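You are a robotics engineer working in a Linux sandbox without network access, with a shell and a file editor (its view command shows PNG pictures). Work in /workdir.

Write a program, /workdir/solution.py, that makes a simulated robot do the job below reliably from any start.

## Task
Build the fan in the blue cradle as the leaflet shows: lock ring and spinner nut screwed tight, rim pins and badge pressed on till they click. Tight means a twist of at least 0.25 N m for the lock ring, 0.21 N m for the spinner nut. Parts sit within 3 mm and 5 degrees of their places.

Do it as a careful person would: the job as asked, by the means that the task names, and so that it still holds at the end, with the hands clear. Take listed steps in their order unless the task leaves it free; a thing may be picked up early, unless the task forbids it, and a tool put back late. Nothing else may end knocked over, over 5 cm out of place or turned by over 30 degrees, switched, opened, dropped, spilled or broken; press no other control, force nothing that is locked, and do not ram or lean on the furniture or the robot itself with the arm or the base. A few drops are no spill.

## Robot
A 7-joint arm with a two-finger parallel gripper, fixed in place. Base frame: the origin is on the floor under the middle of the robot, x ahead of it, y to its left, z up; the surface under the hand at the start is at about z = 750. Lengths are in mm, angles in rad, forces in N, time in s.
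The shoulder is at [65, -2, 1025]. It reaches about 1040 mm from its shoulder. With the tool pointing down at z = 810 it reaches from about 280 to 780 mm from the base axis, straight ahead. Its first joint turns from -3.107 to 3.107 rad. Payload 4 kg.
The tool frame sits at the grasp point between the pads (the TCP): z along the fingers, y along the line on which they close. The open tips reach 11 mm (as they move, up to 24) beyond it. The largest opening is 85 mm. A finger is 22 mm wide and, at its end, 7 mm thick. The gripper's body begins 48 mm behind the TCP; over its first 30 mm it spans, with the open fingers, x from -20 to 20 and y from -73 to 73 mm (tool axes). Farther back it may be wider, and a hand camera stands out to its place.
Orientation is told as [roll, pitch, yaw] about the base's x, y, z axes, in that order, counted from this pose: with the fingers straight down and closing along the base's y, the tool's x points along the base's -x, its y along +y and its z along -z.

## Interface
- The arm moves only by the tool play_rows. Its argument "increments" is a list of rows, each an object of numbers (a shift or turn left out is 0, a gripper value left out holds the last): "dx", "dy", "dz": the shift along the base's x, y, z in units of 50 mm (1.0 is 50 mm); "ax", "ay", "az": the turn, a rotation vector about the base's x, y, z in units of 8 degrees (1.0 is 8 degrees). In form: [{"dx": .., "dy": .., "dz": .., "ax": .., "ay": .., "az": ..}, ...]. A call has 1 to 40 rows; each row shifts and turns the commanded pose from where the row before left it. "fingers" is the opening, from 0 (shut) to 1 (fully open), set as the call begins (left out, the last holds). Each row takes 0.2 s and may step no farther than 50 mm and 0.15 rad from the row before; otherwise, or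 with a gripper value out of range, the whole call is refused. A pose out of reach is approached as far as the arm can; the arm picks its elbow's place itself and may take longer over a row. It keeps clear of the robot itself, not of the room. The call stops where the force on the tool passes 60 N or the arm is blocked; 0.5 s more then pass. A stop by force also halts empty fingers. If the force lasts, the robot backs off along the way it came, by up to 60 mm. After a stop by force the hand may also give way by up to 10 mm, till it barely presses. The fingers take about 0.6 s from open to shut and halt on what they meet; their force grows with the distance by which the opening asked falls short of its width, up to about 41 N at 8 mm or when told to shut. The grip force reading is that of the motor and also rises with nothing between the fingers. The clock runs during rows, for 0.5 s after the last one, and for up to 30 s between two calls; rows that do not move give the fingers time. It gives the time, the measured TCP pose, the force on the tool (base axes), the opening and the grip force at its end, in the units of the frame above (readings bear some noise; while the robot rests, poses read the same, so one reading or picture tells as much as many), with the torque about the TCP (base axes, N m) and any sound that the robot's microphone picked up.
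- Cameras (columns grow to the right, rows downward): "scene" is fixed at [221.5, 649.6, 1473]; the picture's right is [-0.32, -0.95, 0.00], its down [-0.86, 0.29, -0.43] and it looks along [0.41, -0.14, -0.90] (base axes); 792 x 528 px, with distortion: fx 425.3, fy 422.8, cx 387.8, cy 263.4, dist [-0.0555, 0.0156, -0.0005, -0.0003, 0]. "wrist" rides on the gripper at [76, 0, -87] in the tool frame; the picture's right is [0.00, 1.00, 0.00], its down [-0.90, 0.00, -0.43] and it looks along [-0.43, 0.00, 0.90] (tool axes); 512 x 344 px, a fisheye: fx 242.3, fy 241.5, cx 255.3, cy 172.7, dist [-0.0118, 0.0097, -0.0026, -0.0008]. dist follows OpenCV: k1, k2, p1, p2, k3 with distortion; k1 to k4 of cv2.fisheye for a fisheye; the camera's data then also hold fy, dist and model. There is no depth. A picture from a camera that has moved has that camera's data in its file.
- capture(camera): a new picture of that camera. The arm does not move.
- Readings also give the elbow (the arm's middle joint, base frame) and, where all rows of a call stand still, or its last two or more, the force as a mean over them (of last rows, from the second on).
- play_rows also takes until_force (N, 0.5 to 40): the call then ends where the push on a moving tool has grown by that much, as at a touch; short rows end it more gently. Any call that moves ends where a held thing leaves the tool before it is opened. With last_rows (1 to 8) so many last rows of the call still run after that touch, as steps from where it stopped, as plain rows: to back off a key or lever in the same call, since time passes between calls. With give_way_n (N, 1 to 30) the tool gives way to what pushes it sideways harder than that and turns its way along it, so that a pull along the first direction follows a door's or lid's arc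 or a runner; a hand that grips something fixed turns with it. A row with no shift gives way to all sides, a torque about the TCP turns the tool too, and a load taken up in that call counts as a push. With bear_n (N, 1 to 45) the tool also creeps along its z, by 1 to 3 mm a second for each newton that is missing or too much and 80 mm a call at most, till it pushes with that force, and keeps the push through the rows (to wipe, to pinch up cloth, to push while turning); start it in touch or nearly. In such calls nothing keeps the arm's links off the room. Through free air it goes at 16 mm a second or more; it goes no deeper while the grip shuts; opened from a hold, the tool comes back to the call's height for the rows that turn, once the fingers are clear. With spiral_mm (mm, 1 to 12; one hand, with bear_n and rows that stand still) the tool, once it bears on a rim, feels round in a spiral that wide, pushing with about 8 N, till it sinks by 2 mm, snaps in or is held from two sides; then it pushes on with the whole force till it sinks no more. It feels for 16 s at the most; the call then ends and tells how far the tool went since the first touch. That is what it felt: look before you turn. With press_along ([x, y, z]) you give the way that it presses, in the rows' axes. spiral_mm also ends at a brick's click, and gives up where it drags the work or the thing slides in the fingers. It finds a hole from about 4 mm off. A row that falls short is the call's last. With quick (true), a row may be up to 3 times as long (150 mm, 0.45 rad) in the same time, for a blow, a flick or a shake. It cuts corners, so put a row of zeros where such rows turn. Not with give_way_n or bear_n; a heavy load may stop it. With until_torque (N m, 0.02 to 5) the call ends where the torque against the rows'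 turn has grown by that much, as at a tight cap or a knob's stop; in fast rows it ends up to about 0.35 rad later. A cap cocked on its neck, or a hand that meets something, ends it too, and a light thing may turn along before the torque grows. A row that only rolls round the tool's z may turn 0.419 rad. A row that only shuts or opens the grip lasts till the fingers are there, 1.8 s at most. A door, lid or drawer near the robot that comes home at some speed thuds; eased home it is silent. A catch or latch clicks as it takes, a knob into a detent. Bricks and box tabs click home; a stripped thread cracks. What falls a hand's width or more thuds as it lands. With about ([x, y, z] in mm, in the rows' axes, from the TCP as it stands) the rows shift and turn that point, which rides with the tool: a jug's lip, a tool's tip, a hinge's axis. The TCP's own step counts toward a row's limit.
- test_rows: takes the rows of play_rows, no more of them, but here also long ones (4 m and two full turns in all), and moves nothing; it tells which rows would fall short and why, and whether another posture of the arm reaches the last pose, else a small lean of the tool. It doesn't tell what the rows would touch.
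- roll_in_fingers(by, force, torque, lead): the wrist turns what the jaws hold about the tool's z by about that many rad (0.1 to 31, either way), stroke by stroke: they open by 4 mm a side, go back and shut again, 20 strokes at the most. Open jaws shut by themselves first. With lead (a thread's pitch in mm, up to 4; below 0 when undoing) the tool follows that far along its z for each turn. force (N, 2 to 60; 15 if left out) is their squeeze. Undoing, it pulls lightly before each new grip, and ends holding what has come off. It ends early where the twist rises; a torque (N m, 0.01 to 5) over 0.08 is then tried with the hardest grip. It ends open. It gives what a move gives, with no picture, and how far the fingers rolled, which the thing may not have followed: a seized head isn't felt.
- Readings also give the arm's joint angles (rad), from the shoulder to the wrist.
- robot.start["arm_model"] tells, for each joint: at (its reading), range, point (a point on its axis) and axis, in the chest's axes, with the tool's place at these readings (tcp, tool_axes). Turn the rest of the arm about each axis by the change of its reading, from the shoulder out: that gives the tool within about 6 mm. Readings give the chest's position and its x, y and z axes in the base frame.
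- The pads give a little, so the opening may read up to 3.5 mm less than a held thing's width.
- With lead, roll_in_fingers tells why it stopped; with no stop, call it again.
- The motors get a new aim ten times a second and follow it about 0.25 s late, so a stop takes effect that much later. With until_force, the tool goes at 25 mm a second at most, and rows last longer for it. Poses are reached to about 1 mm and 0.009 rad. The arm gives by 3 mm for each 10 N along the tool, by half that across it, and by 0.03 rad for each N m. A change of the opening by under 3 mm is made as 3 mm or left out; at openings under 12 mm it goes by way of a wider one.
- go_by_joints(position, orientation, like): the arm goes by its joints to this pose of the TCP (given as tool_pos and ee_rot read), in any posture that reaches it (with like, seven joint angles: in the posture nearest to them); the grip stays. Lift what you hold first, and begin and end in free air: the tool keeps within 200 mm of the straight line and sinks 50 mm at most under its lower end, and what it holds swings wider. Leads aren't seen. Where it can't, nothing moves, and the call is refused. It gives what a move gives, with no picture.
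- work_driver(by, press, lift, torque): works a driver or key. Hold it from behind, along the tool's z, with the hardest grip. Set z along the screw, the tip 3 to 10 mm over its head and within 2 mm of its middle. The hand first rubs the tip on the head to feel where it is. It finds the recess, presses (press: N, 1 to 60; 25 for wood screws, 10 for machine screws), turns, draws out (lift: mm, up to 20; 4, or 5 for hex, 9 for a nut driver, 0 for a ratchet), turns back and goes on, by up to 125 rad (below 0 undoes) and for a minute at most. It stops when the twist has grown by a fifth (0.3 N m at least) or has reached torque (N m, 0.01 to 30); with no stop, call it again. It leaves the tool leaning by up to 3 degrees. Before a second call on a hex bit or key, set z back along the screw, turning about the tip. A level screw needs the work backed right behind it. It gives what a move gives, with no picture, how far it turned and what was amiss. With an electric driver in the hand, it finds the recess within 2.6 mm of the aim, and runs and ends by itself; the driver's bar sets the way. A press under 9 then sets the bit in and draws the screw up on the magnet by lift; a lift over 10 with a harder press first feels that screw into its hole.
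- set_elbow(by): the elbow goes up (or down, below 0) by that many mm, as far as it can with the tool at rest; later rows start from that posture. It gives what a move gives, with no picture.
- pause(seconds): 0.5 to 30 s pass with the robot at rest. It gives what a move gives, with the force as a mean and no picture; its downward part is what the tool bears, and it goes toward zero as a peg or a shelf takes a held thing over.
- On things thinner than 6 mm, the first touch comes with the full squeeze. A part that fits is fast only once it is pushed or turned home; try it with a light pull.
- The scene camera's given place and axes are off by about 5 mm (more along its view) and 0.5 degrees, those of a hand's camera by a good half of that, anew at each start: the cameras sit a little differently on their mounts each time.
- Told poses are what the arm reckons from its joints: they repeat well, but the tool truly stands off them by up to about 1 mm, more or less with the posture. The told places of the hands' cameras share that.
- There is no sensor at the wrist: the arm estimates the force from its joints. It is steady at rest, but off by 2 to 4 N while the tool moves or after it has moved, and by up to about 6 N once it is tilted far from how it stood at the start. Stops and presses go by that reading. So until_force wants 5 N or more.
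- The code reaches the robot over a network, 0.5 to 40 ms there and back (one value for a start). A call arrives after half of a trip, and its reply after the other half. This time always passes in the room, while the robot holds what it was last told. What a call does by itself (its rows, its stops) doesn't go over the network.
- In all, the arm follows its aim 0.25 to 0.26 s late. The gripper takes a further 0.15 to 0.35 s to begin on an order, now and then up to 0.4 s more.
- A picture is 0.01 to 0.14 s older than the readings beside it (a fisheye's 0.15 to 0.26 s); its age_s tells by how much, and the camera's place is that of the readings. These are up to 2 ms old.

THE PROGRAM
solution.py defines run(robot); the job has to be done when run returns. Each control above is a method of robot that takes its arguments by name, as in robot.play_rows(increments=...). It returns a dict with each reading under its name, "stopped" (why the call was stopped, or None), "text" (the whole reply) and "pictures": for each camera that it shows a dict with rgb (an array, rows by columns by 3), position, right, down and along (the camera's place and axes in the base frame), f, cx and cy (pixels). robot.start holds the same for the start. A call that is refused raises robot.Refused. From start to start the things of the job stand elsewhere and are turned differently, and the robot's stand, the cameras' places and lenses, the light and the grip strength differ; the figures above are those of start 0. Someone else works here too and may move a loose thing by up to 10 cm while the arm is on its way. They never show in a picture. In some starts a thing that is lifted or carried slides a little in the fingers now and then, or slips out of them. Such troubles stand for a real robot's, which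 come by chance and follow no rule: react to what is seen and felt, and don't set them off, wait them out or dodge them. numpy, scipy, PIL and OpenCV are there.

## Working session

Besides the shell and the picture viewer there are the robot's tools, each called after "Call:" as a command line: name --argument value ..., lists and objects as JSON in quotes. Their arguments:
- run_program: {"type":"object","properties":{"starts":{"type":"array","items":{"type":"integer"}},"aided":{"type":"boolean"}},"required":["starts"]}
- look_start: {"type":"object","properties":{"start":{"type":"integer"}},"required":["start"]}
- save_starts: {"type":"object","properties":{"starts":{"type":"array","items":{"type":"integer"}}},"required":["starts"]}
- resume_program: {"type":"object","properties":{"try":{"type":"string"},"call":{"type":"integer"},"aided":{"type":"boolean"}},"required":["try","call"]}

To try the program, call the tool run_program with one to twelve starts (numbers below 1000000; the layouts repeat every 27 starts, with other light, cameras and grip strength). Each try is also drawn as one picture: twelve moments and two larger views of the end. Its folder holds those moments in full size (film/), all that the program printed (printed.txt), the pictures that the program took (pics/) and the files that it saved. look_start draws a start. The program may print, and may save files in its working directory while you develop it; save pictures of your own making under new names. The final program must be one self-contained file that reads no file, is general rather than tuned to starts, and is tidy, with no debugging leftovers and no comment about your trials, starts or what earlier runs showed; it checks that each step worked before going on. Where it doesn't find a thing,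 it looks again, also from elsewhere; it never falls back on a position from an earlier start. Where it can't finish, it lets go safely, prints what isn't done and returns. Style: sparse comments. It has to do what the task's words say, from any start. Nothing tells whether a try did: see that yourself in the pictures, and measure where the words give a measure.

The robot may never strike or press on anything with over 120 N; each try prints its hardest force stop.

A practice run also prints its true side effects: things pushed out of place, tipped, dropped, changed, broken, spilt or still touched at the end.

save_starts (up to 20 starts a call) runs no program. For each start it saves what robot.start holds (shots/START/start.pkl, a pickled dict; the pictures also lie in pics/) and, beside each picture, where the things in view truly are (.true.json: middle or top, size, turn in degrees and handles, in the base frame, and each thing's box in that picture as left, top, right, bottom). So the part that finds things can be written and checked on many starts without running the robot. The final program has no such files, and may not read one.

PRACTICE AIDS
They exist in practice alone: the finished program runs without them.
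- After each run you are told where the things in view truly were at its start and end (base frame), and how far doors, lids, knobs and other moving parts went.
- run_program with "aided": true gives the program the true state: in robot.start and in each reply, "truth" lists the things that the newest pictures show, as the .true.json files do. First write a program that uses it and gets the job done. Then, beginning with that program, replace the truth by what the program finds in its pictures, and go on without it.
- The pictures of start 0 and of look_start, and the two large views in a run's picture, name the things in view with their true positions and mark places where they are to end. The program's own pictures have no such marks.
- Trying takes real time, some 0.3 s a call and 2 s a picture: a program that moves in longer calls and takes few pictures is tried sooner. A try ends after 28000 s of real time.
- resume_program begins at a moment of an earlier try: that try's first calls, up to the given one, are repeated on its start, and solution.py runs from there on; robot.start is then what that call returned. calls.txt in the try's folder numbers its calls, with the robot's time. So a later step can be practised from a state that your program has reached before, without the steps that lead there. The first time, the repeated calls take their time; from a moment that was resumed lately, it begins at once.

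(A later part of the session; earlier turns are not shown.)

```bash
cd /workdir && cat src/a_geom.py src/b_arm.py
```

```text
"""Builds the desk fan in the blue cradle, step by step as the leaflet shows."""
import contextlib
import functools

import cv2
import numpy as np
from scipy import ndimage
from scipy.spatial.transform import Rotation

UP = np.array([0.0, 0.0, 1.0])
DOWN_POSE = np.diag([-1.0, 1.0, -1.0])
LENS = np.array([76.0, 0.0, -87.0])
DEG = np.pi / 180
BENCH = 750.0


class Trouble(Exception):
    """A step did not go as planned."""


# ---------------------------------------------------------------- geometry

def vec(*parts):
    return np.hstack(parts).astype(float)


def norm(v):
    return np.linalg.norm(v, axis=-1)


def unit(v):
    return v / np.maximum(norm(v), 1e-9)[..., None]


def wrap(angle, period=2 * np.pi):
    return (angle + period / 2) % period - period / 2


def heading(angle):
    angle = np.asarray(angle, float)
    return np.stack([np.cos(angle), np.sin(angle), np.zeros_like(angle)], -1)


def bearing(v):
    return np.arctan2(v[1], v[0])


def turn(rotvec):
    return cv2.Rodrigues(np.asarray(rotvec, float))[0]


def rotvec(matrix):
    return Rotation.from_matrix(matrix).as_rotvec()


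def spin(angle):
    c, s = np.cos(angle), np.sin(angle)
    return np.array([[c, -s, 0], [s, c, 0], [0, 0, 1.0]])


def attitude(side, lean=0.0):
    """Fingers down with the camera toward `side`; a lean points the fingers that way too."""
    return spin(side + np.pi) @ turn([0, lean, 0]) @ DOWN_POSE


def tip_reach(width):
    """How far the fingertips reach beyond the TCP at this opening."""
    return np.sqrt(57.5 ** 2 - (37 - (85 - width) / 2) ** 2) - 33.4


# ---------------------------------------------------------------- the arm

class Arm:
    """Moves the tool and keeps track of the pose last commanded."""

    def __init__(self, robot):
        self.robot = robot
        model, chest = robot.start["arm_model"], vec(robot.start["chest position"])
        points = np.array(model["point"])
        self.shoulder = chest + vec(points[0, :2], points[1, 2])
        self.links = [norm(points[3] - points[1]), norm(points[5] - points[3]), norm(model["tcp"] - points[5])]
        self.longest = sum(self.links[:2]) - 8
        self.opening, self.sounds = 85.0, ""
        self.note(robot.start)
        self.resync()

    def note(self, reply):
        self.reply = reply
        self.p = vec(reply["tool_pos"])
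        self.R = Rotation.from_euler("xyz", reply["ee_rot"]).as_matrix() @ DOWN_POSE
        self.force = vec(reply.get("mean force", reply["force"]))
        self.width = reply["width"]
        self.sounds += str(reply.get("heard", ""))
        return reply

    def clicked(self):
        """Whether something has clicked home and not come off again since `sounds` was cleared."""
        return max(self.sounds.rfind("snap"), self.sounds.rfind("click")) > self.sounds.rfind("pop")

    def resync(self):
        self.aim_p, self.aim_R, self.samples = self.p.copy(), self.R.copy(), 1

    @staticmethod
    def rows(p, R, poses):
        rows = []
        for q, Q in poses:
            step = vec((q - p) / 50, rotvec(Q @ R.T) / (8 * DEG))
            rows.append(dict(zip(("dx", "dy", "dz", "ax", "ay", "az"), map(float, step))))
            p, R = q, Q
        return rows

    def play(self, poses, width=None, free=True, **options):
        """Runs through the poses; tells whether the last one was reached without a stop."""
        if width is not None:
            self.opening = float(np.clip(width, 0, 85))
            options["fingers"] = self.opening / 85
        for i in range(0, len(poses), 40):
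            part = poses[i:i + 40]
            reply = self.note(self.robot.play_rows(increments=self.rows(self.aim_p, self.aim_R, part), **options))
            if reply["stopped"] or "out of reach" in reply["text"]:
                self.resync()
                return False
            self.aim_p, self.aim_R = part[-1]
        miss = self.p - self.aim_p
        if free and norm(miss) > 4:
            self.resync()
            return False
        if free:
            self.samples += 1
            share = max(1 / self.samples, 0.1)
            self.aim_p = self.aim_p + share * miss
            self.aim_R = turn(share * rotvec(self.R @ self.aim_R.T)) @ self.aim_R
        return True

    @staticmethod
    def line(p, R, q, Q, step=45.0):
        swing = rotvec(Q @ R.T)
        count = int(max(1, np.ceil(norm(q - p) / step), np.ceil(norm(swing) / 0.14)))
        return [(p + (q - p) * t, turn(swing * t) @ R) for t in np.arange(1, count + 1) / count]

    def move(self, p, R=None, step=45.0, **options):
        R = self.aim_R if R is None else R
        return self.play(self.line(self.aim_p, self.aim_R, vec(p), R, step), **options)

    def shift(self, by, step=45.0, **options):
        return self.move(self.aim_p + by, step=step, **options)

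    def feel(self, by, force=6.0, step=2.0):
        """Moves till something is touched; tells whether it was."""
        by = vec(by)
        return not self.shift(by, step=max(step, norm(by) / 39), until_force=force, free=False)

    def grip(self, width):
        if width != self.opening:
            self.play([(self.aim_p, self.aim_R)], width=width, free=False)

    def rest(self, seconds=0.5):
        self.note(self.robot.pause(seconds=seconds))

    def span(self, p, R):
        return norm(p - self.links[2] * R[:, 2] - self.shoulder)

    def posture(self, p, R):
        """The joint angles for a pose with the elbow straight up, and the wrist's distance."""
        upper, fore, hand = self.links
        d = p - hand * R[:, 2] - self.shoulder
        span = norm(d)
        out = unit(vec(d[:2], 0))
        rise = np.arcsin(d[2] / span) + np.arccos(np.clip((upper ** 2 + span ** 2 - fore ** 2) / (2 * upper * span), -1, 1))
        along = unit(d - upper * (np.cos(rise) * out + np.sin(rise) * UP))
        hinge = np.cross(UP, out)
        under = np.cross(hinge, along)
        roll = wrap(np.arctan2(R[:, 2] @ hinge, R[:, 2] @ under), np.pi)
        bend = np.arctan2(R[:, 2] @ (np.cos(roll) * under + np.sin(roll) * hinge), R[:, 2] @ along)
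        axis = np.cos(roll) * hinge - np.sin(roll) * under
        twist = np.arctan2(axis @ R[:, 0], -axis @ R[:, 1])
        return vec(bearing(out), np.pi / 2 - rise, 0, rise - np.arctan2(along[2], along @ out), -roll, bend, twist), span

    def ease(self, p, R):
        """How comfortably a pose is reached: below 0 it is not, 1 is plenty."""
        q, span = self.posture(p, R)
        unflipped = (q[5] * np.cos(q[4]) - 0.2 * abs(q[5] * np.sin(q[4])) + 0.06) / 0.25
        return min(1.0, (sum(self.links[:2]) - 10 - span) / 40, (span - 238) / 40,
                   (1.98 - abs(q[5])) / 0.2, (2.85 - abs(q[6])) / 0.3, unflipped)

    def polar(self, p, R, roll=None):
        d = p - self.shoulder
        azimuth = bearing(d)
        local = spin(-azimuth) @ R
        axis = np.cross(-UP, local[:, 2])
        lean = unit(axis) * np.arctan2(norm(axis), -local[2, 2])
        roll = self.posture(p, R)[0][6] if roll is None else roll
        return vec(azimuth, norm(d[:2]), p[2], lean[:2], roll + wrap(bearing((turn(-lean) @ local)[:, 0]) - roll))

    def from_polar(self, c):
        p = vec(self.shoulder[:2], c[2]) + c[1] * heading(c[0])
        return p, spin(c[0]) @ turn(vec(c[3:5], 0)) @ attitude(c[5])

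    def arc(self, a, b, step=45.0):
        """Poses from a to b, both as polar() gives them, round the robot's base."""
        d = b - a
        length = norm(vec(d[0] * max(a[1], b[1]), d[1:3]))
        swing = abs(d[0] + d[5]) + norm(d[3:5]) + abs(d[0]) * max(norm(a[3:5]), norm(b[3:5]))
        count = int(np.ceil(max(length / step, swing / 0.135) - 1e-3))
        return [self.from_polar(a + d * t / count) for t in range(1, count + 1)]

    def raise_elbow(self):
        """Undoes the elbow's drift to the side, unless it is about to stand over the shoulder."""
        q = self.posture(self.p, self.R)[0]
        if abs((self.reply["elbow"] - self.shoulder) @ heading(q[0] + np.pi / 2)) > 45 and abs(q[1]) > 0.15:
            self.note(self.robot.set_elbow(by=80))
            self.resync()
```

```bash
cd /workdir && cat src/e_cell.py
```

```text
# ---------------------------------------------------------------- getting about and finding things

HOVER = 40.0


def tool_for(hold, p, R):
    """The tool's pose that brings a thing held like `hold` to p, R."""
    tool = R @ hold[1].T
    return p - tool @ hold[0], tool


class Cell:
    """The arm among the things on the bench."""

    def __init__(self, robot):
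        self.robot, self.arm = robot, Arm(robot)
        self.mount = np.zeros(6)
        self.things, self.spots = [], []
        self.cradle = self.rack = self.held = self.grasp = self.hold = None

    def all(self, kind):
        return [thing for thing in self.things if thing.kind is kind]

    def fixed(self):
        return [thing for thing in self.things if not thing.loose]

    def held_pose(self):
        return self.arm.p + self.arm.R @ self.hold[0], self.arm.R @ self.hold[1]

    def room(self, points, ignore=(), enough=30.0, extra=()):
        """The gap between the points and the things, if it is less than enough."""
        gap = enough
        for thing in (*self.things, *extra):
            if thing is not self.held and thing not in ignore:
                near = norm(points - thing.p) < np.hypot(thing.kind.radius, thing.kind.height) + max(gap, 0)
                if near.any():
                    gap = min(gap, thing.distance(points[near]).min())
        return gap

    def clearance(self, p, R, enough=30.0):
        """The gap that the hand, with what it holds, leaves to the things and the bench."""
        skin = hand_skin(self.grasp.width if self.held else self.arm.opening)
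        if self.held:
            skin = np.vstack([skin, self.held.kind.skin @ self.hold[1].T + self.hold[0]])
        points = skin @ R.T + p
        return min(self.room(points, enough=enough), points[:, 2].min() - BENCH)

    def route(self, p, R, margin=16.0):
        """The lowest clear way to a pose: up, round the base and down."""
        arm, room = self.arm, functools.partial(self.clearance, enough=margin + 3)
        a, b = arm.polar(arm.aim_p, arm.aim_R, arm.reply["joint angles"][6]), arm.polar(p, R)
        leaving, arriving = (min(margin, room(*pose) - 3) for pose in ((arm.aim_p, arm.aim_R), (p, R)))
        across = min(margin, max(leaving, arriving) + 6) if norm(p - arm.aim_p) < 60 else margin
        for cost in range(16):
            for pull in range(min(cost, 4) + 1):
                over = [c.copy() for c in (a, b)]
                for c in over:
                    c[1], c[2] = min(c[1], max(c[1] - 25 * pull ** 1.7, 380)), max(a[2], b[2]) + 22 * (cost - pull)
                legs = [arm.arc(c, d) for c, d in zip([a, *over], [*over, b])]
                if all(arm.span(*pose) < arm.longest and room(*pose) >= need
                       for i, need in ((1, across), (0, leaving), (2, arriving)) for pose in legs[i]):
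                    return sum(legs, []) or [(p, R)]
        raise Trouble("no clear way")

    def unwind(self):
        """Turns the upper arm back, which can wind up when the elbow passes over the shoulder."""
        arm = self.arm
        side = bearing(arm.p - arm.shoulder)
        p, R = vec(arm.shoulder[:2], 1080) + 400 * heading(side), attitude(side)
        if not arm.play(self.route(p, R)):
            arm.shift(max(p[2] - arm.p[2], 0) * UP)
        arm.note(self.robot.go_by_joints(position=p.tolist(), orientation=[0, 0, float(wrap(side + np.pi))],
                                         like=arm.posture(p, R)[0].tolist()))
        arm.resync()

    def travel(self, p, R):
        arm = self.arm
        for tries in range(4):
            if tries == 2 or abs(arm.reply["joint angles"][2]) > 1.4:
                self.unwind()
            arm.play(self.route(p, R))
            if arm.reply["stopped"]:
                raise Trouble(f"stopped on the way ({arm.reply['stopped']})")
            arm.raise_elbow()
            if norm(arm.p - p) < 4 and norm(rotvec(arm.R @ R.T)) < 0.04:
                return
        raise Trouble("a pose was not reached")

    def look(self):
        arm = self.arm
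        arm.rest()
        return View(self.robot.capture(camera="wrist")["pictures"]["wrist"], self.mount, arm.p, arm.R, arm.width)

    def look_down(self, target, height, side):
        """A picture from over a place, or from as near to that as the arm gets with ease."""
        inward = unit(vec((self.arm.shoulder - target)[:2], 0))
        for back in range(0, 500, 25):
            for lean in (25 * DEG, 12 * DEG, 40 * DEG):
                R = attitude(side, lean)
                p = target + back * inward + height * UP - R @ LENS
                if self.arm.ease(p, R) > 0.3 and self.room(hand_skin(85) @ R.T + p) > 25:
                    self.travel(p, R)
                    return self.look()
        raise Trouble("no place to look from")

    def overviews(self, shift=0.0):
        cradle = self.cradle
        self.arm.grip(85)
        return [self.look_down(cradle.p + cradle.R @ vec(shift, v + shift, 0), 400, cradle.yaw) for v in (350, 0, -350)]

    def chart(self, views, pitch=2.5):
        return Chart(views, self.cradle.p + 60 * self.cradle.R[:, 0], self.cradle.yaw, (340, 620), pitch)

    def find_cradle(self):
        arm, views = self.arm, []
        start = bearing(arm.p - arm.shoulder)
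        for step in (-15, -45, -75, 15, -105, 45, -135):
            self.travel(*arm.from_polar(vec(start + step * DEG, 330, 1080, 0, -0.44, 0)))
            views.append(self.look())
            found = Chart(views, arm.shoulder, 0, (750, 750), 5).peaks(CRADLE.marks, CRADLE.turns, 60, 1)
            if found and found[0][0] > (0.45 if len(views) < 3 else 0.2):
                return Thing(CRADLE, found[0][1], spin(found[0][2]))
        raise Trouble("the cradle was not found")

    def find_leaflet(self, views):
        chart = self.chart(views, 5)
        found = chart.peaks(LEAFLET.marks, self.cradle.yaw + np.arange(-42, 43, 3) * DEG, 100, 1)
        if found and found[0][0] > 0.4:
            _, edge, yaw = found[0]
            R = spin(yaw) @ turn([0, 26 * DEG, 0])
            self.things = [thing for thing in self.things if thing.kind is not LEAFLET]
            self.things.append(Thing(LEAFLET, edge + 96 * R[:, 0], R))

    def calibrate(self, overview):
        """Measures the cradle and the camera's mounting from pictures all round."""
        seed, views = self.cradle, [overview]
        middle = seed.p + seed.R @ vec(-72, 0, 165)
        outward = bearing(middle - self.arm.shoulder)
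        stands = [(middle, outward + a * DEG, 0) for a in (-140, -47, 47, 140)]
        stands += [(middle + s * 90 * seed.R[:, 1], seed.yaw + s * 70 * DEG, 20 * DEG) for s in (1, -1)]
        for p, side, lean in stands:
            if self.arm.ease(p, attitude(side, lean)) > 0:
                self.travel(p, attitude(side, lean))
                views.append(self.look())

        def scene(x):
            p, R = seed.p + x[6:9], spin(seed.yaw + x[9])
            for view in views:
                view.remount(x[:6])
            return [(view, kind.pieces, q, R) for view in views for kind, q in ((CRADLE, p), (RACK, p + R @ RACK_AT))]

        x, quality = solve(scene, [4, 4, 5, 0.01, 0.01, 0.01, 10, 10, 0, 0.1], (12, 10, 8, 6, 4, 3, 2, 2))
        if quality < 0.65:
            raise Trouble("the cradle could not be measured")
        self.mount = x[:6]
        self.cradle, self.rack = (Thing(kind, *item[2:]) for kind, item in zip((CRADLE, RACK), scene(x)))
        self.things = self.all(LEAFLET) + [self.cradle, self.rack]
        return views[1:]

    def search(self, chart, kind, count, but=None):
        """The likeliest things of a kind on a chart, leaving out what is known already, except `but`."""
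        found = []
        for score, spot, yaw in chart.peaks(kind.marks, kind.turns, max(11, kind.radius), 2 * count + 10):
            middle = (spot + UP * max(kind.middle, 6))[None]
            others = [thing for thing in self.things if thing is not but and thing.kind not in (CRADLE, RACK)]
            views = sorted((view for view in chart.views if view.sees(middle)), key=lambda view: norm(view.eye - spot))
            if score > 0.3 and views and all(thing.distance(middle)[0] > 0 for thing in others):
                quality, thing = recognise(views[:4], kind, spot, yaw, self.room(middle, [but]) < 17)
                found.append((score * quality, thing))
        kept = []
        for worth, thing in sorted(found, key=lambda item: -item[0]):
            racked = self.rack.distance(thing.middle[None])[0] < 0
            if worth > 0.33 and not racked and all(norm(thing.middle - other.middle) > 9 for other in kept):
                kept.append(thing)
        return kept[:count]

    def missing(self):
        return {kind: count - len(self.all(kind)) for kind, count in PARTS.items() if len(self.all(kind)) < count}

    def add_found(self, chart):
        for kind, count in self.missing().items():
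            self.things += self.search(chart, kind, count)

    def find_missing(self):
        for shift in (-70, 70, 0):
            if self.missing():
                self.add_found(self.chart(self.overviews(shift)))

    def survey(self):
        """Finds the cradle, the leaflet, all parts and the places where parts may be put down."""
        self.things = []
        self.cradle = self.find_cradle()
        views = self.overviews()
        self.find_leaflet(views)
        for _, spot, yaw in self.chart(views).peaks(CRADLE.marks, self.cradle.yaw + np.arange(-6, 7) * DEG, 60, 1):
            self.cradle = Thing(CRADLE, spot, spin(yaw))
        views += self.calibrate(views[1])
        for view in views:
            view.remount(self.mount)
        self.find_leaflet(views[:3])
        chart = self.chart(views)
        self.add_found(chart)
        self.find_missing()
        bare = chart.match([("bench", disc(0, 30, 0), True)], 0)[::10, ::10].ravel() > 0.75
        spots = chart.grid[::10, ::10].reshape(-1, 3)
        for thing in self.things:
            bare |= thing.loose & (norm(spots - thing.p) < thing.kind.radius + 15)
        local = (spots - self.cradle.p) @ self.cradle.R
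        self.spots = spots[bare & (local[:, 0] > RACK_AT[0] - 15) & (np.abs(local[:, 1]) < 470)]

    def locate(self, thing):
        """Measures a thing from where the hand stands; tells whether it was still there."""
        if not thing.loose:
            pieces = PIN.pieces[:1] if thing.kind is PIN else thing.kind.pieces
            p, _, quality = fit([self.look()], pieces, thing.p, thing.R, (0.7, 0.7, 0.3, 0, 0, 0), (3, 2, 2))
            thing.loose = quality < 0.3
            thing.p = thing.p if thing.loose else p
            return not thing.loose
        propped = self.room(thing.middle[None], [thing]) < 17
        quality, seen = recognise([self.look()], thing.kind, thing.middle, thing.yaw, propped)
        others = [other for other in self.all(thing.kind) if other is not thing]
        if quality < 0.5 or any(norm(other.middle - seen.middle) < 9 for other in others):
            return False
        thing.p, thing.R = seen.p, seen.R
        return True

    def seek(self, thing):
        """Finds a thing again: near its last place first, then on the whole bench."""
        self.arm.grip(85)
        place = vec(thing.p[:2], BENCH)
        outward = bearing(place - self.arm.shoulder)
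        for shift in (None, 0, -70, 70):
            if shift is None:
                views = [self.look_down(place, 320, outward + a) for a in (-0.6, 0.6)]
                chart = Chart(views, place, 0, (150 + thing.kind.radius,) * 2)
            else:
                chart = self.chart(self.overviews(shift))
            for seen in self.search(chart, thing.kind, 1, thing):
                thing.p, thing.R, thing.loose = seen.p, seen.R, True
                return
        self.things.remove(thing)
        raise Trouble(f"the {thing.kind.name} is not to be found")
```

```bash
cd /workdir && cat src/f_hands.py
```

```text
# ---------------------------------------------------------------- taking and putting down

SIDES = np.arange(0, 360, 15) * DEG
STANDING_LEAN = 64 * DEG


class Grip:
    """A way to take a thing; `hold` is the thing's pose in the tool's axes once the fingers have shut."""

    def __init__(self, thing, spot, side, lean=0.0, cost=0.0, extra_width=0.0):
        self.width, self.opening = thing.kind.width + extra_width, thing.kind.opening + extra_width
        self.p, self.R = pinch(spot, side, lean, self.width)
        self.hold = (thing.p - self.p) @ self.R, self.R.T @ thing.R
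        self.cost = cost


def grips(thing, leans=(0,)):
    """Grips on an upright thing, the hand leaning by so many degrees."""
    kind, spot = thing.kind, thing.p + UP * thing.kind.level
    if kind is REAR_GUARD:
        return [Grip(thing, spot + 102.7 * heading(a), a + s * np.pi / 2)
                for a in thing.yaw + (np.arange(6) + 0.5) * SIXTH for s in (1, -1)]
    if kind is IMPELLER:
        between = [(min(136 + 0.3 * lean, 146), max(0, 7 - lean / 3.4), lean) for lean in leans]
        between += [(326, 0, lean) if lean else (316, -7, 0) for lean in leans if not 0 < lean < 30]
        return [Grip(thing, spot + off * heading(side), side, lean * DEG, lean / 20) for a, off, lean in between
                for side in thing.yaw + (a + np.array([0, 120, 240])) * DEG]
    return [Grip(thing, spot, side, lean * DEG, lean / 20) for side in SIDES for lean in leans]


def racked_grips(pin):
    """Grips on a pin in the rack, off centre so that the fingers will clear the guard."""
    return [Grip(pin, pin.p + UP * PIN.level + off * heading(side), side, lean * DEG, abs(lean) / 20)
            for side in pin.yaw + SIDES for lean in (0, 12, -12) for off in (5, -5) if not pin.loose]


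def standing_grip(pin):
    """The grip from behind with which a lying pin can be stood on its stem."""
    if abs(pin.tilt - np.pi / 2) > 8 * DEG:
        return []
    return [Grip(pin, vec((pin.p + 8.6 * pin.R[:, 2])[:2], BENCH + 1.5), pin.yaw, STANDING_LEAN)]


def rough_grips(thing):
    """Grips that are good enough to take a thing elsewhere."""
    if thing.kind is not PIN:
        return grips(thing, (0, 12, 24, 36, 48))
    found, on_head = [], thing.tilt > 150 * DEG
    for side in thing.yaw + SIDES:
        skew = wrap(side - thing.yaw, np.pi)
        lengthwise = abs(skew) > 70 * DEG and not on_head
        skew = wrap(skew, np.pi / 2) if lengthwise else skew
        squared = Thing(PIN, *resting(PIN, thing.middle, side + np.pi if on_head else thing.yaw + skew, thing.tilt))
        middle = thing.p if lengthwise else thing.middle
        for off, lean in ((0, 0), (4, 0), (-4, 0), (8, 0), (-8, 0), (0, 15), (0, 30), (0, 45), (0, -15)):
            if not lean if on_head else abs(skew) < 46 * DEG:
                spot = vec((middle + off * heading(side))[:2], BENCH + (3.5 if on_head else 1.5))
                cost = abs(off) / 30 + abs(lean) / 40 + abs(skew) * (not on_head) + lengthwise
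                found.append(Grip(squared, spot, side, lean * DEG, cost, 9 * lengthwise))
    return found


class Handler(Cell):
    """Picks things up and puts them down."""

    def comfort(self, p, R, opening, ignore, extra=(), lifts=(0, HOVER / 2, HOVER)):
        """From 0 (impossible) to 2: how easily the hand gets down to a pose and away again."""
        ease = min(self.arm.ease(p + h * UP, R) for h in (lifts[0], lifts[-1]))
        if ease <= 0:
            return 0.0
        points = hand_skin(opening) @ R.T + p
        gap = 12.0 if points[:, 2].min() > BENCH - 3 else 0.0
        for h in lifts:
            gap = self.room(points + h * UP, ignore, gap, extra)
            if gap < 0.8:
                return 0.0
        return min(1.0, 2 * ease) * (1 + np.sqrt(gap / 12) - 0.03 * abs(self.arm.polar(p, R)[5]))

    def ranked(self, thing, options, extra=()):
        """The possible grips with their worth, best first."""
        ignore = [thing] if thing.loose or thing.kind is PIN else self.fixed()
        rated = [(self.comfort(grip.p, grip.R, grip.opening, ignore, extra), grip) for grip in options]
        rated = [(worth - grip.cost - 0.05 * norm(rotvec(grip.R @ self.arm.R.T)), grip) for worth, grip in rated if worth]
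        return sorted(rated, key=lambda item: -item[0])

    def plan(self, thing, options, goals, ignore=(), lifts=(0, HOVER)):
        """The best grip and goal that go together, or None."""
        best, chosen = -np.inf, None
        for worth, grip in self.ranked(thing, options):
            if worth + 1.65 < best:
                break
            for goal in goals:
                there = self.comfort(*tool_for(grip.hold, *goal), grip.opening, [thing, *ignore], lifts=lifts)
                if there and worth + there > best:
                    best, chosen = worth + there, (grip, goal)
        return chosen

    def free_spots(self, thing, extra=()):
        """Places on the bench with room for a thing, near and roomy ones first."""
        reach = norm((self.spots - self.arm.shoulder)[:, :2])
        spots = self.spots[(reach > 300) & (reach < 660)]
        others = [other for other in (*self.things, *extra) if other is not thing]
        gaps = np.min([other.distance(spots + h * UP) for other in others for h in (5, 35)], 0) - thing.kind.radius
        costs = norm(spots - thing.p) / 300 - np.minimum(gaps, 45) / 25
        return [spots[i] for i in np.argsort(costs) if gaps[i] > 18][:70]

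    def plan_move(self, thing, good_grips, extra=()):
        """A grip and a free place where the thing can then be taken with one of good_grips, or None."""
        kind, options = thing.kind, self.ranked(thing, rough_grips(thing))[:8]
        tilt = min(thing.tilt, 125 * DEG)
        for enough in (1.75, 1.3, 0.5) if options else ():
            for spot in self.free_spots(thing, extra):
                for yaw in thing.yaw + np.array(sorted(wrap(SIDES[::2]), key=abs)):
                    there = Thing(kind, *resting(kind, spot, yaw, np.pi / 2 * (kind is PIN)))
                    if not any(self.comfort(g.p, g.R, g.opening, [thing], extra) > enough for g in good_grips(there)):
                        if len(kind.turns) == 1 and kind is not PIN:
                            break
                        continue
                    goal = resting(kind, spot, yaw, tilt)
                    for _, grip in options:
                        if self.comfort(*tool_for(grip.hold, *goal), grip.opening, [thing]) > enough - 0.2:
                            return grip, goal
        return None

    def holding(self):
        return self.held is not None and abs(self.arm.width - self.grasp.width + 0.5) < 3.5

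    def take(self, thing, planner):
        """Looks at a thing and lifts it with the grip that the planner gives; gives the planner's goal."""
        arm, measured = self.arm, False
        for _ in range(6):
            plan = planner()
            if plan is None:
                return None
            grip, goal = plan
            arm.grip(grip.opening)
            if measured and norm(grip.p + HOVER * UP - arm.p) < 12 and norm(rotvec(grip.R @ arm.R.T)) < 0.3:
                break
            self.travel(grip.p + HOVER * UP, grip.R)
            measured = self.locate(thing)
            if not measured:
                self.seek(thing)
        else:
            raise Trouble(f"the {thing.kind.name} could not be measured")
        arm.move(grip.p + 22 * UP, grip.R)
        if arm.feel(grip.p - arm.aim_p, 7, 3):
            if arm.p[2] > grip.p[2] + 2:
                raise Trouble(f"something is in the way at the {thing.kind.name}")
            arm.move(grip.p, grip.R)
        arm.grip(0)
        self.held, self.grasp = thing, grip
        self.hold = grip.hold[0] + (grip.p - arm.p) @ grip.R * [1, 0, 1], grip.hold[1]
        if self.holding():
            arm.shift(HOVER * UP, step=14)
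        if not self.holding():
            raise Trouble(f"the {thing.kind.name} was not gripped")
        return goal

    def release(self, up=HOVER):
        arm, thing = self.arm, self.held
        thing.p, thing.R = self.held_pose()
        # Easing the squeeze first keeps light parts from springing away.
        arm.grip(max(arm.width, self.grasp.width) + 1)
        arm.grip(self.grasp.opening)
        self.held = None
        arm.shift(up * UP, step=14)

    def put_down(self, p, R):
        thing = self.held
        self.travel(*tool_for(self.hold, p + 20 * UP, R))
        self.arm.feel(-26 * UP, 5, 1.5)
        self.release()
        thing.p, thing.R = resting(thing.kind, thing.middle, thing.yaw, np.pi / 2 * (thing.kind is PIN))
        thing.loose = True

    def lay_down(self):
        """Puts what the hand holds back where it lay, or on a free place."""
        thing = self.held
        goals = [resting(thing.kind, spot, yaw) for spot in self.free_spots(thing) for yaw in SIDES[::3]]
        for goal in [(thing.p, thing.R)] * thing.loose + goals:
            if self.comfort(*tool_for(self.hold, *goal), self.grasp.opening, [thing]):
                return self.put_down(*goal)
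        raise Trouble(f"there is no place for the {thing.kind.name}")

    def move(self, thing, good_grips, extra=()):
        goal = self.take(thing, lambda: self.plan_move(thing, good_grips, extra))
        if goal:
            self.put_down(*goal)
        return goal is not None

    def fetch(self, thing, good_grips, goals, **options):
        """Takes a thing so that it can go to one of the goals, moving it first if need be."""
        for _ in range(4):
            goal = self.take(thing, lambda: self.plan(thing, good_grips(thing), goals, **options))
            if goal:
                return goal
            if not thing.loose or good_grips is racked_grips or not self.move(thing, good_grips):
                break
        raise Trouble(f"the {thing.kind.name} cannot be reached")

    def check_hold(self, slack, least=0.0):
        """Measures how the held thing sits in the fingers, heeding shifts over `least`; tells whether it was seen."""
        arm, kind, (p, R) = self.arm, self.held.kind, self.held_pose()
        view, pivot = self.look(), arm.p + (tip_reach(kind.width) - 5) * arm.R[:, 2]
        droops = [turn(a * DEG * unit(np.cross(UP, p - pivot))) for a in ((0, 2, 4, 6) if kind is REAR_GUARD else (0,))]
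        q, Q, quality = max((fit([view], kind.pieces, pivot + droop @ (p - pivot), droop @ R, slack, (8, 6, 4, 3, 2, 2),
                                 spin(bearing(arm.R[:, 0])), pivot) for droop in droops), key=lambda found: found[2])
        if quality > 0.45 and norm(q - p) > least:
            self.hold = (q - arm.p) @ arm.R, arm.R.T @ Q
        return quality > 0.45
```

```bash
cd /workdir && cat src/g_job.py
```

```text
# ---------------------------------------------------------------- the job

SHAFT_TOP = 126.0
LEVELS = {REAR_GUARD: 60.0, RING: 64.0, COLLAR: 80.0, IMPELLER: 90.0, NUT: 112.0, FRONT_GUARD: 100.0, BADGE: 158.2}
ENTRIES = {REAR_GUARD: 79.0, RING: 79.0, FRONT_GUARD: 104.0, BADGE: 164.0}
THREAD_LENGTH, THREAD_PITCH = 7.0, 1.25
RIM_SWAY, GRIPPED_PUSH = 5.8, 28.0
SLIDE = (0.3, 0.3, 3, 0.005, 0.005, 0.005)
SAGS = {REAR_GUARD: (2, 1, 2, 0.05, 0.05, 0.03), FRONT_GUARD: (1, 1, 1, 0.03, 0.03, 0.05)}
TORQUES = {RING: 0.5, NUT: 0.42}
PROBES = [np.zeros(3), *(r * heading(a * DEG) for r, step in ((1.2, 90), (2.2, 45)) for a in range(0, 360, step))]


class Job(Handler):
    """The steps of the leaflet."""

    def __init__(self, robot):
        super().__init__(robot)
        self.foot, self.lugs = None, [0, 2, 4, 1, 3, 5]

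    def one(self, kind):
        if not self.all(kind):
            self.find_missing()
        if not self.all(kind):
            raise Trouble(f"the {kind.name} was not found")
        return self.all(kind)[0]

    def lower(self, p, R, entry, slop=2.5, force=6.0):
        """Feels the held thing down to a pose, from where it begins to engage; tells whether it got there."""
        arm = self.arm
        for probe in PROBES:
            arm.move(*tool_for(self.hold, p + probe + (entry + 2.5) * UP, R))
            arm.feel(-(entry + 2.5 + slop) * UP, force, 1.2)
            if not self.holding():
                raise Trouble(f"the {self.held.kind.name} left the fingers")
            high = self.held_pose()[0][2] - p[2]
            if high < slop:
                return True
            arm.shift(max(entry + 3 - high, 1) * UP, step=8, free=False)
        return False

    def outward(self, p):
        """From the fan's axis toward p, 1 long at the lugs."""
        return vec((p - self.foot)[:2], 0) / LUG_CIRCLE

    def press(self, tip, p, limit, idle, wobble=0.0):
        """Pushes the tool's point `tip` down to p till something clicks; tells whether it did.

        A push on the rim tips the fan in its cradle, so the hand swings along to keep the push straight.
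        """
        arm, R, tipped = self.arm, self.arm.aim_R, 0.0
        aim = arm.aim_p + R @ tip
        for step in range(60):
            high, push = (arm.p + arm.R @ tip - p)[2], arm.force[2] - idle
            if arm.clicked() or push > limit or high < -14 or push > 16 and high > 3 or push > 9.5 and high > 6.3:
                break
            tipped = max(tipped, ramp(high, 6.5, 0.5) * (push > 2), ramp(push, 9, 13))
            aim, sway = aim - UP * (1.0 if push > 19 else 1.6), self.outward(p) * RIM_SWAY * tipped
            tilt = turn(np.cross(UP, sway) / 95)
            circle = heading((np.arange(4) + 4 * step) * SIXTH) * wobble if push > 8 and wobble else [np.zeros(3)]
            if not arm.play([(aim + sway + off - tilt @ R @ tip, tilt @ R) for off in circle], free=False):
                break
        return arm.clicked()

    def press_home(self, top, side):
        """Presses a part that stands in its place with the shut fingertips; `top` is where its top is to end."""
        arm, tip, top = self.arm, tip_reach(0) * UP, top + 4 * self.outward(top)
        R = max((attitude(side + a) for a in (0, np.pi)), key=lambda R: min(arm.ease(top - R @ tip, R), 0.2))
        arm.grip(0)
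        self.travel(top + 20 * UP - R @ tip, R)
        arm.move(top + 8 * UP - R @ tip, step=6)
        clicked = self.press(tip, top, 50, arm.force[2], 2.5 * norm(self.outward(top)))
        arm.move(top + 3 * UP - R @ tip, R, step=5, free=False)
        arm.shift(25 * UP, step=14)
        return clicked

    def inspect(self, thing, pieces=None, slack=(2, 2, 3, 0.02, 0.02, 0.06)):
        """Measures a part of the fan from two sides; gives the quality of the fit."""
        arm, kind, views = self.arm, thing.kind, []
        arm.grip(85)
        outward = bearing(self.foot - arm.shoulder)
        sides = sorted((outward - 0.8, outward + 0.8), key=lambda side: -heading(side) @ arm.R[:, 0])
        height, lean = (235, 18 * DEG) if kind.radius > 100 else (max(thing.p[2] - BENCH, 120) + 50, 0)
        for side in sides:
            self.travel(vec(self.foot[:2], BENCH + height) - 60 * np.sin(lean) * heading(side), attitude(side, lean))
            views.append(self.look())
        slack = vec(slack[:5], slack[5] * (len(kind.turns) > 1))
        thing.p, thing.R, quality = fit(views, pieces or kind.pieces, thing.p, thing.R, slack)
        return quality

    def sits(self, thing):
        """Whether a part is seen in its place on the fan."""
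        thing.loose = False
        quality = self.inspect(thing)
        off = thing.p - self.foot - LEVELS.get(thing.kind, 0) * UP
        if quality < 0.2 or norm(off[:2]) > 4 or abs(off[2]) > 2.5 or thing.tilt > 4 * DEG:
            return False
        if thing.kind is not REAR_GUARD:
            self.foot = vec((self.foot + 0.6 * off)[:2], self.foot[2])
        return True

    def confirm(self, thing):
        if not self.sits(thing) and not self.sits(thing):
            raise Trouble(f"the {thing.kind.name} does not sit in its place")

    def racked(self):
        return [pin for pin in self.all(PIN) if not pin.loose and pin.p[2] < BENCH + 30]

    def stand_pin(self, p, R):
        """Puts the held pin into a hole of the rack, right down, since a pin that is let fall may jump out."""
        pin, rack = self.held, self.rack
        self.travel(*tool_for(self.hold, p + 27 * UP, R))
        seen, _, quality = fit([self.look()], RACK.pieces, rack.p, rack.R, (1, 1, 1, 0, 0, 0), (3, 2, 2))
        if not self.lower(p + (seen - rack.p) * (quality > 0.3), R, 11, 3, 5):
            raise Trouble("the pin did not go into the rack")
        self.release()
        pin.p, pin.R, pin.loose = p, rack.R, False
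        if not self.locate(pin):
            self.seek(pin)
            raise Trouble("the pin did not stay in the rack")

    def rack_pin(self, pin):
        """Stands a lying pin in the rack, where it can be taken from above."""
        holes = [hole for hole in (self.rack.p + self.rack.R @ h for h in RACK_HOLES)
                 if all(norm(other.p - hole) > 5 for other in self.racked())]
        goals = [(hole, spin(a)) for hole in holes for a in SIDES]
        p, R = self.fetch(pin, standing_grip, goals, ignore=[self.rack])
        if not self.check_hold((0.4, 0.2, 0.4, 0.02, 0.02, 0.02)):
            raise Trouble("the pin sits badly in the fingers")
        self.stand_pin(p, R)

    def rack_pins(self):
        """Racks all the pins that can be reached for now."""
        for _ in range(3):
            for pin in sorted((pin for pin in self.all(PIN) if pin.loose), key=lambda pin: norm(pin.p - self.arm.p)):
                self.attempt(self.rack_pin, pin)

    def clear_way(self):
        """Moves parts aside that could not be taken once the guard overhangs them."""
        fan = [Thing(FAN, self.cradle.p, self.cradle.R)]
        for thing in self.things:
            if thing.loose and thing.kind.radius < 100 and norm(thing.p - self.cradle.p) < 260:
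                good_grips = standing_grip if thing.kind is PIN else grips
                if all(self.comfort(g.p, g.R, g.opening, [thing], fan) < 1.5 for g in good_grips(thing)):
                    self.move(thing, good_grips, fan)

    def fit_motor(self):
        motor, self.foot = self.one(MOTOR), self.cradle.p + 10 * UP
        p, R = self.fetch(motor, grips, [(self.foot, self.cradle.R @ spin(a * DEG)) for a in (90, -90)])
        self.travel(*tool_for(self.hold, p + 44 * UP, R))
        self.check_hold(SLIDE, 2.0)
        if not self.lower(p, R, 27, force=8):
            raise Trouble("the motor did not go into the cradle")
        self.release(75)
        self.confirm(motor)

    def put_on(self, kind, turns, rest=0.0):
        """Lowers a part over the shaft, to `rest` above its final place."""
        thing, arm = self.one(kind), self.arm
        place = self.foot + (LEVELS[kind] + rest) * UP
        clear = max(SHAFT_TOP, ENTRIES.get(kind, 0), 135 * (kind is FRONT_GUARD)) + 16 - LEVELS[kind] - rest
        p, R = self.fetch(thing, grips, [(place, spin(a)) for a in turns], ignore=self.fixed(), lifts=(0, clear))
        self.travel(*tool_for(self.hold, p + clear * UP, R))
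        if kind not in SAGS:
            self.check_hold(SLIDE, 2.0)
        elif not self.check_hold(SAGS[kind]):
            raise Trouble(f"the {kind.name} sits badly in the fingers")
        entry = ENTRIES.get(kind, SHAFT_TOP) - LEVELS[kind] - rest
        arm.move(*tool_for(self.hold, p + clear * UP, R), step=8)
        arm.move(*tool_for(self.hold, p + (entry + 4) * UP, R), step=8, until_force=8)
        if not self.lower(p, R, entry):
            raise Trouble(f"the {kind.name} did not go on")
        return thing

    def slide_on(self, kind, turns=SIDES[::2], rest=0.0):
        thing = self.put_on(kind, turns, rest)
        self.release(40 if kind in (FRONT_GUARD, BADGE) else 70)
        self.confirm(thing)

    def roll(self, by, **options):
        reply = self.arm.note(self.robot.roll_in_fingers(by=by, force=20, lead=np.sign(by) * THREAD_PITCH, **options))
        self.arm.resync()
        return abs(reply["fingers rolled"]), reply["stopped"]

    def screw_on(self, kind):
        thing, arm = self.put_on(kind, SIDES[::2], THREAD_LENGTH), self.arm
        rolled, tight = 0.0, False
        for _ in range(10):
            more, stopped = self.roll(31.0, torque=TORQUES[kind])
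            rolled += more
            tight = "torque asked for" in str(stopped) and rolled / (2 * np.pi) * THREAD_PITCH > 0.7 * THREAD_LENGTH
            if tight:
                break
            if stopped:
                # A stop before the seat means that it is cocked: back it off and start again.
                rolled = max(0.0, rolled - self.roll(-min(rolled + 1, 12.0))[0])
        arm.grip(self.grasp.opening)
        self.held, thing.loose = None, False
        arm.shift((70 if kind is RING else 40) * UP, step=14)
        thing.p, thing.R = self.foot + (LEVELS[kind] + THREAD_LENGTH * (not tight)) * UP, np.eye(3)
        if not tight:
            raise Trouble(f"the {kind.name} did not get tight")
        self.confirm(thing)

    def fit_rear_guard(self):
        self.slide_on(REAR_GUARD, self.one(MOTOR).yaw + np.arange(6) * SIXTH)

    def fit_front_guard(self):
        rear = self.one(REAR_GUARD)
        if self.one(FRONT_GUARD).loose:
            self.inspect(rear, REAR_GUARD.pieces[2:], (1, 1, 1, 0.01, 0.01, 0.06))
        self.slide_on(FRONT_GUARD, rear.yaw + np.arange(6) * SIXTH)

    def next_pin(self):
        """The racked pin that is easiest to take."""
        if not self.racked():
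            self.find_missing()
            self.rack_pins()
        if not self.racked():
            raise Trouble("no pin is at hand")
        return max(self.racked(), key=lambda pin: max((worth for worth, _ in self.ranked(pin, racked_grips(pin))), default=-9))

    def insert_pin(self, lug, hole):
        """Brings a pin into a lug and pushes as hard as the fingers can hold it."""
        arm, guard, pin = self.arm, self.one(FRONT_GUARD), self.next_pin()
        _, R = self.fetch(pin, racked_grips, [(hole, spin(guard.yaw + a)) for a in SIDES])
        self.travel(*tool_for(self.hold, hole + 28 * UP, R))
        seen, _, quality = fit([self.look()], FRONT_GUARD.pieces[3 + lug::6], guard.p, guard.R, (2, 2, 0.4, 0, 0, 0), (6, 4, 3, 2, 2))
        for probe in PROBES[:5]:
            spot = hole + (seen - guard.p) * (quality > 0.4) + probe + self.bias(lug)
            arm.move(*tool_for(self.hold, spot + 13 * UP, R), step=8)
            idle = arm.force[2]
            # Circling lets the stem find the tab's hole and draw it over the lug's.
            circle = [spot + max(5.5, 11 - i) * UP + 0.9 * heading(i * SIXTH) * (3 < i < 16) for i in range(17)]
            arm.play([tool_for(self.hold, p, R) for p in circle], free=False)
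            clicked = self.press(self.hold[0], spot, GRIPPED_PUSH, idle)
            high = self.held_pose()[0][2] - spot[2]
            arm.move(*tool_for(self.hold, spot + (-1.5 if clicked else 3 if high < 1 else 14) * UP, R), step=5, free=False)
            if high < 5:
                break
        if not clicked and high > 1:
            self.stand_pin(pin.p, pin.R)
            raise Trouble("a pin missed its hole")
        self.release()
        pin.p, pin.R = spot + 5 * UP * (not clicked), guard.R
        return pin

    def fit_pin(self):
        guard, self.arm.sounds = self.one(FRONT_GUARD), ""
        lug = self.lugs.pop(0)
        self.lugs.append(lug)
        hole = guard.p + guard.R @ vec(LUG_CIRCLE * heading(lug * SIXTH)[:2], 4)
        pin = next((pin for pin in self.all(PIN) if norm(pin.p - hole) < 10), None) or self.insert_pin(lug, hole)
        if not self.arm.clicked() and not self.press_home(vec(pin.p[:2], hole[2] + 11), guard.yaw + lug * SIXTH):
            if not self.locate(pin):
                self.seek(pin)
            raise Trouble("a pin did not click")
        pin.p[2] = hole[2]
        self.lugs.remove(lug)

    def fit_badge(self):
        self.arm.sounds = ""
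        if self.one(BADGE).loose or not self.sits(self.one(BADGE)):
            self.slide_on(BADGE, rest=1.0)
        if not self.arm.clicked() and not self.press_home(self.foot + (LEVELS[BADGE] + 11) * UP, bearing(self.arm.R[:, 0])):
            raise Trouble("the badge did not click")

    def recover(self):
        """Frees the hand, lays down what it holds and looks for what it has lost."""
        arm, thing = self.arm, self.held
        arm.rest()
        arm.resync()
        if thing and not self.holding():
            self.release(0)
        for _ in range(8):
            if self.clearance(arm.p, arm.R) < 10:
                arm.feel(20 * UP, 12, 4)
        with contextlib.suppress(Trouble):
            if self.held:
                self.lay_down()
        if self.held:
            arm.feel((BENCH - arm.p[2]) * UP, 6, 5)
            self.release()
        with contextlib.suppress(Trouble):
            if thing:
                self.seek(thing)

    def attempt(self, step, *details):
        """Runs a step; if it fails, clears up and tells why."""
        try:
            step(*details)
        except (Trouble, self.robot.Refused) as trouble:
            self.recover()
            return str(trouble)
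        return None

    def build(self):
        steps = [("finding the parts", self.survey), ("racking the pins", self.rack_pins), ("motor", self.fit_motor),
                 ("racking the last pins", self.rack_pins), ("clearing the cradle's surroundings", self.clear_way),
                 ("rear guard", self.fit_rear_guard), ("lock ring", self.screw_on, RING),
                 ("shaft collar", self.slide_on, COLLAR), ("impeller", self.slide_on, IMPELLER),
                 ("spinner nut", self.screw_on, NUT), ("front guard", self.fit_front_guard),
                 *((f"rim pin {n + 1}", self.fit_pin) for n in range(6)), ("badge", self.fit_badge)]
        failures = 0
        while steps and failures < 5:
            trouble = self.attempt(*steps[0][1:])
            steps, failures = (steps, failures + 1) if trouble else (steps[1:], 0)
        self.arm.feel(HOVER * UP, 10, 10)
        print(f"Stopped: {trouble}. Not done: {', '.join(step[0] for step in steps)}." if steps else "The fan is built.")


def run(robot):
    Job(robot).build()
```

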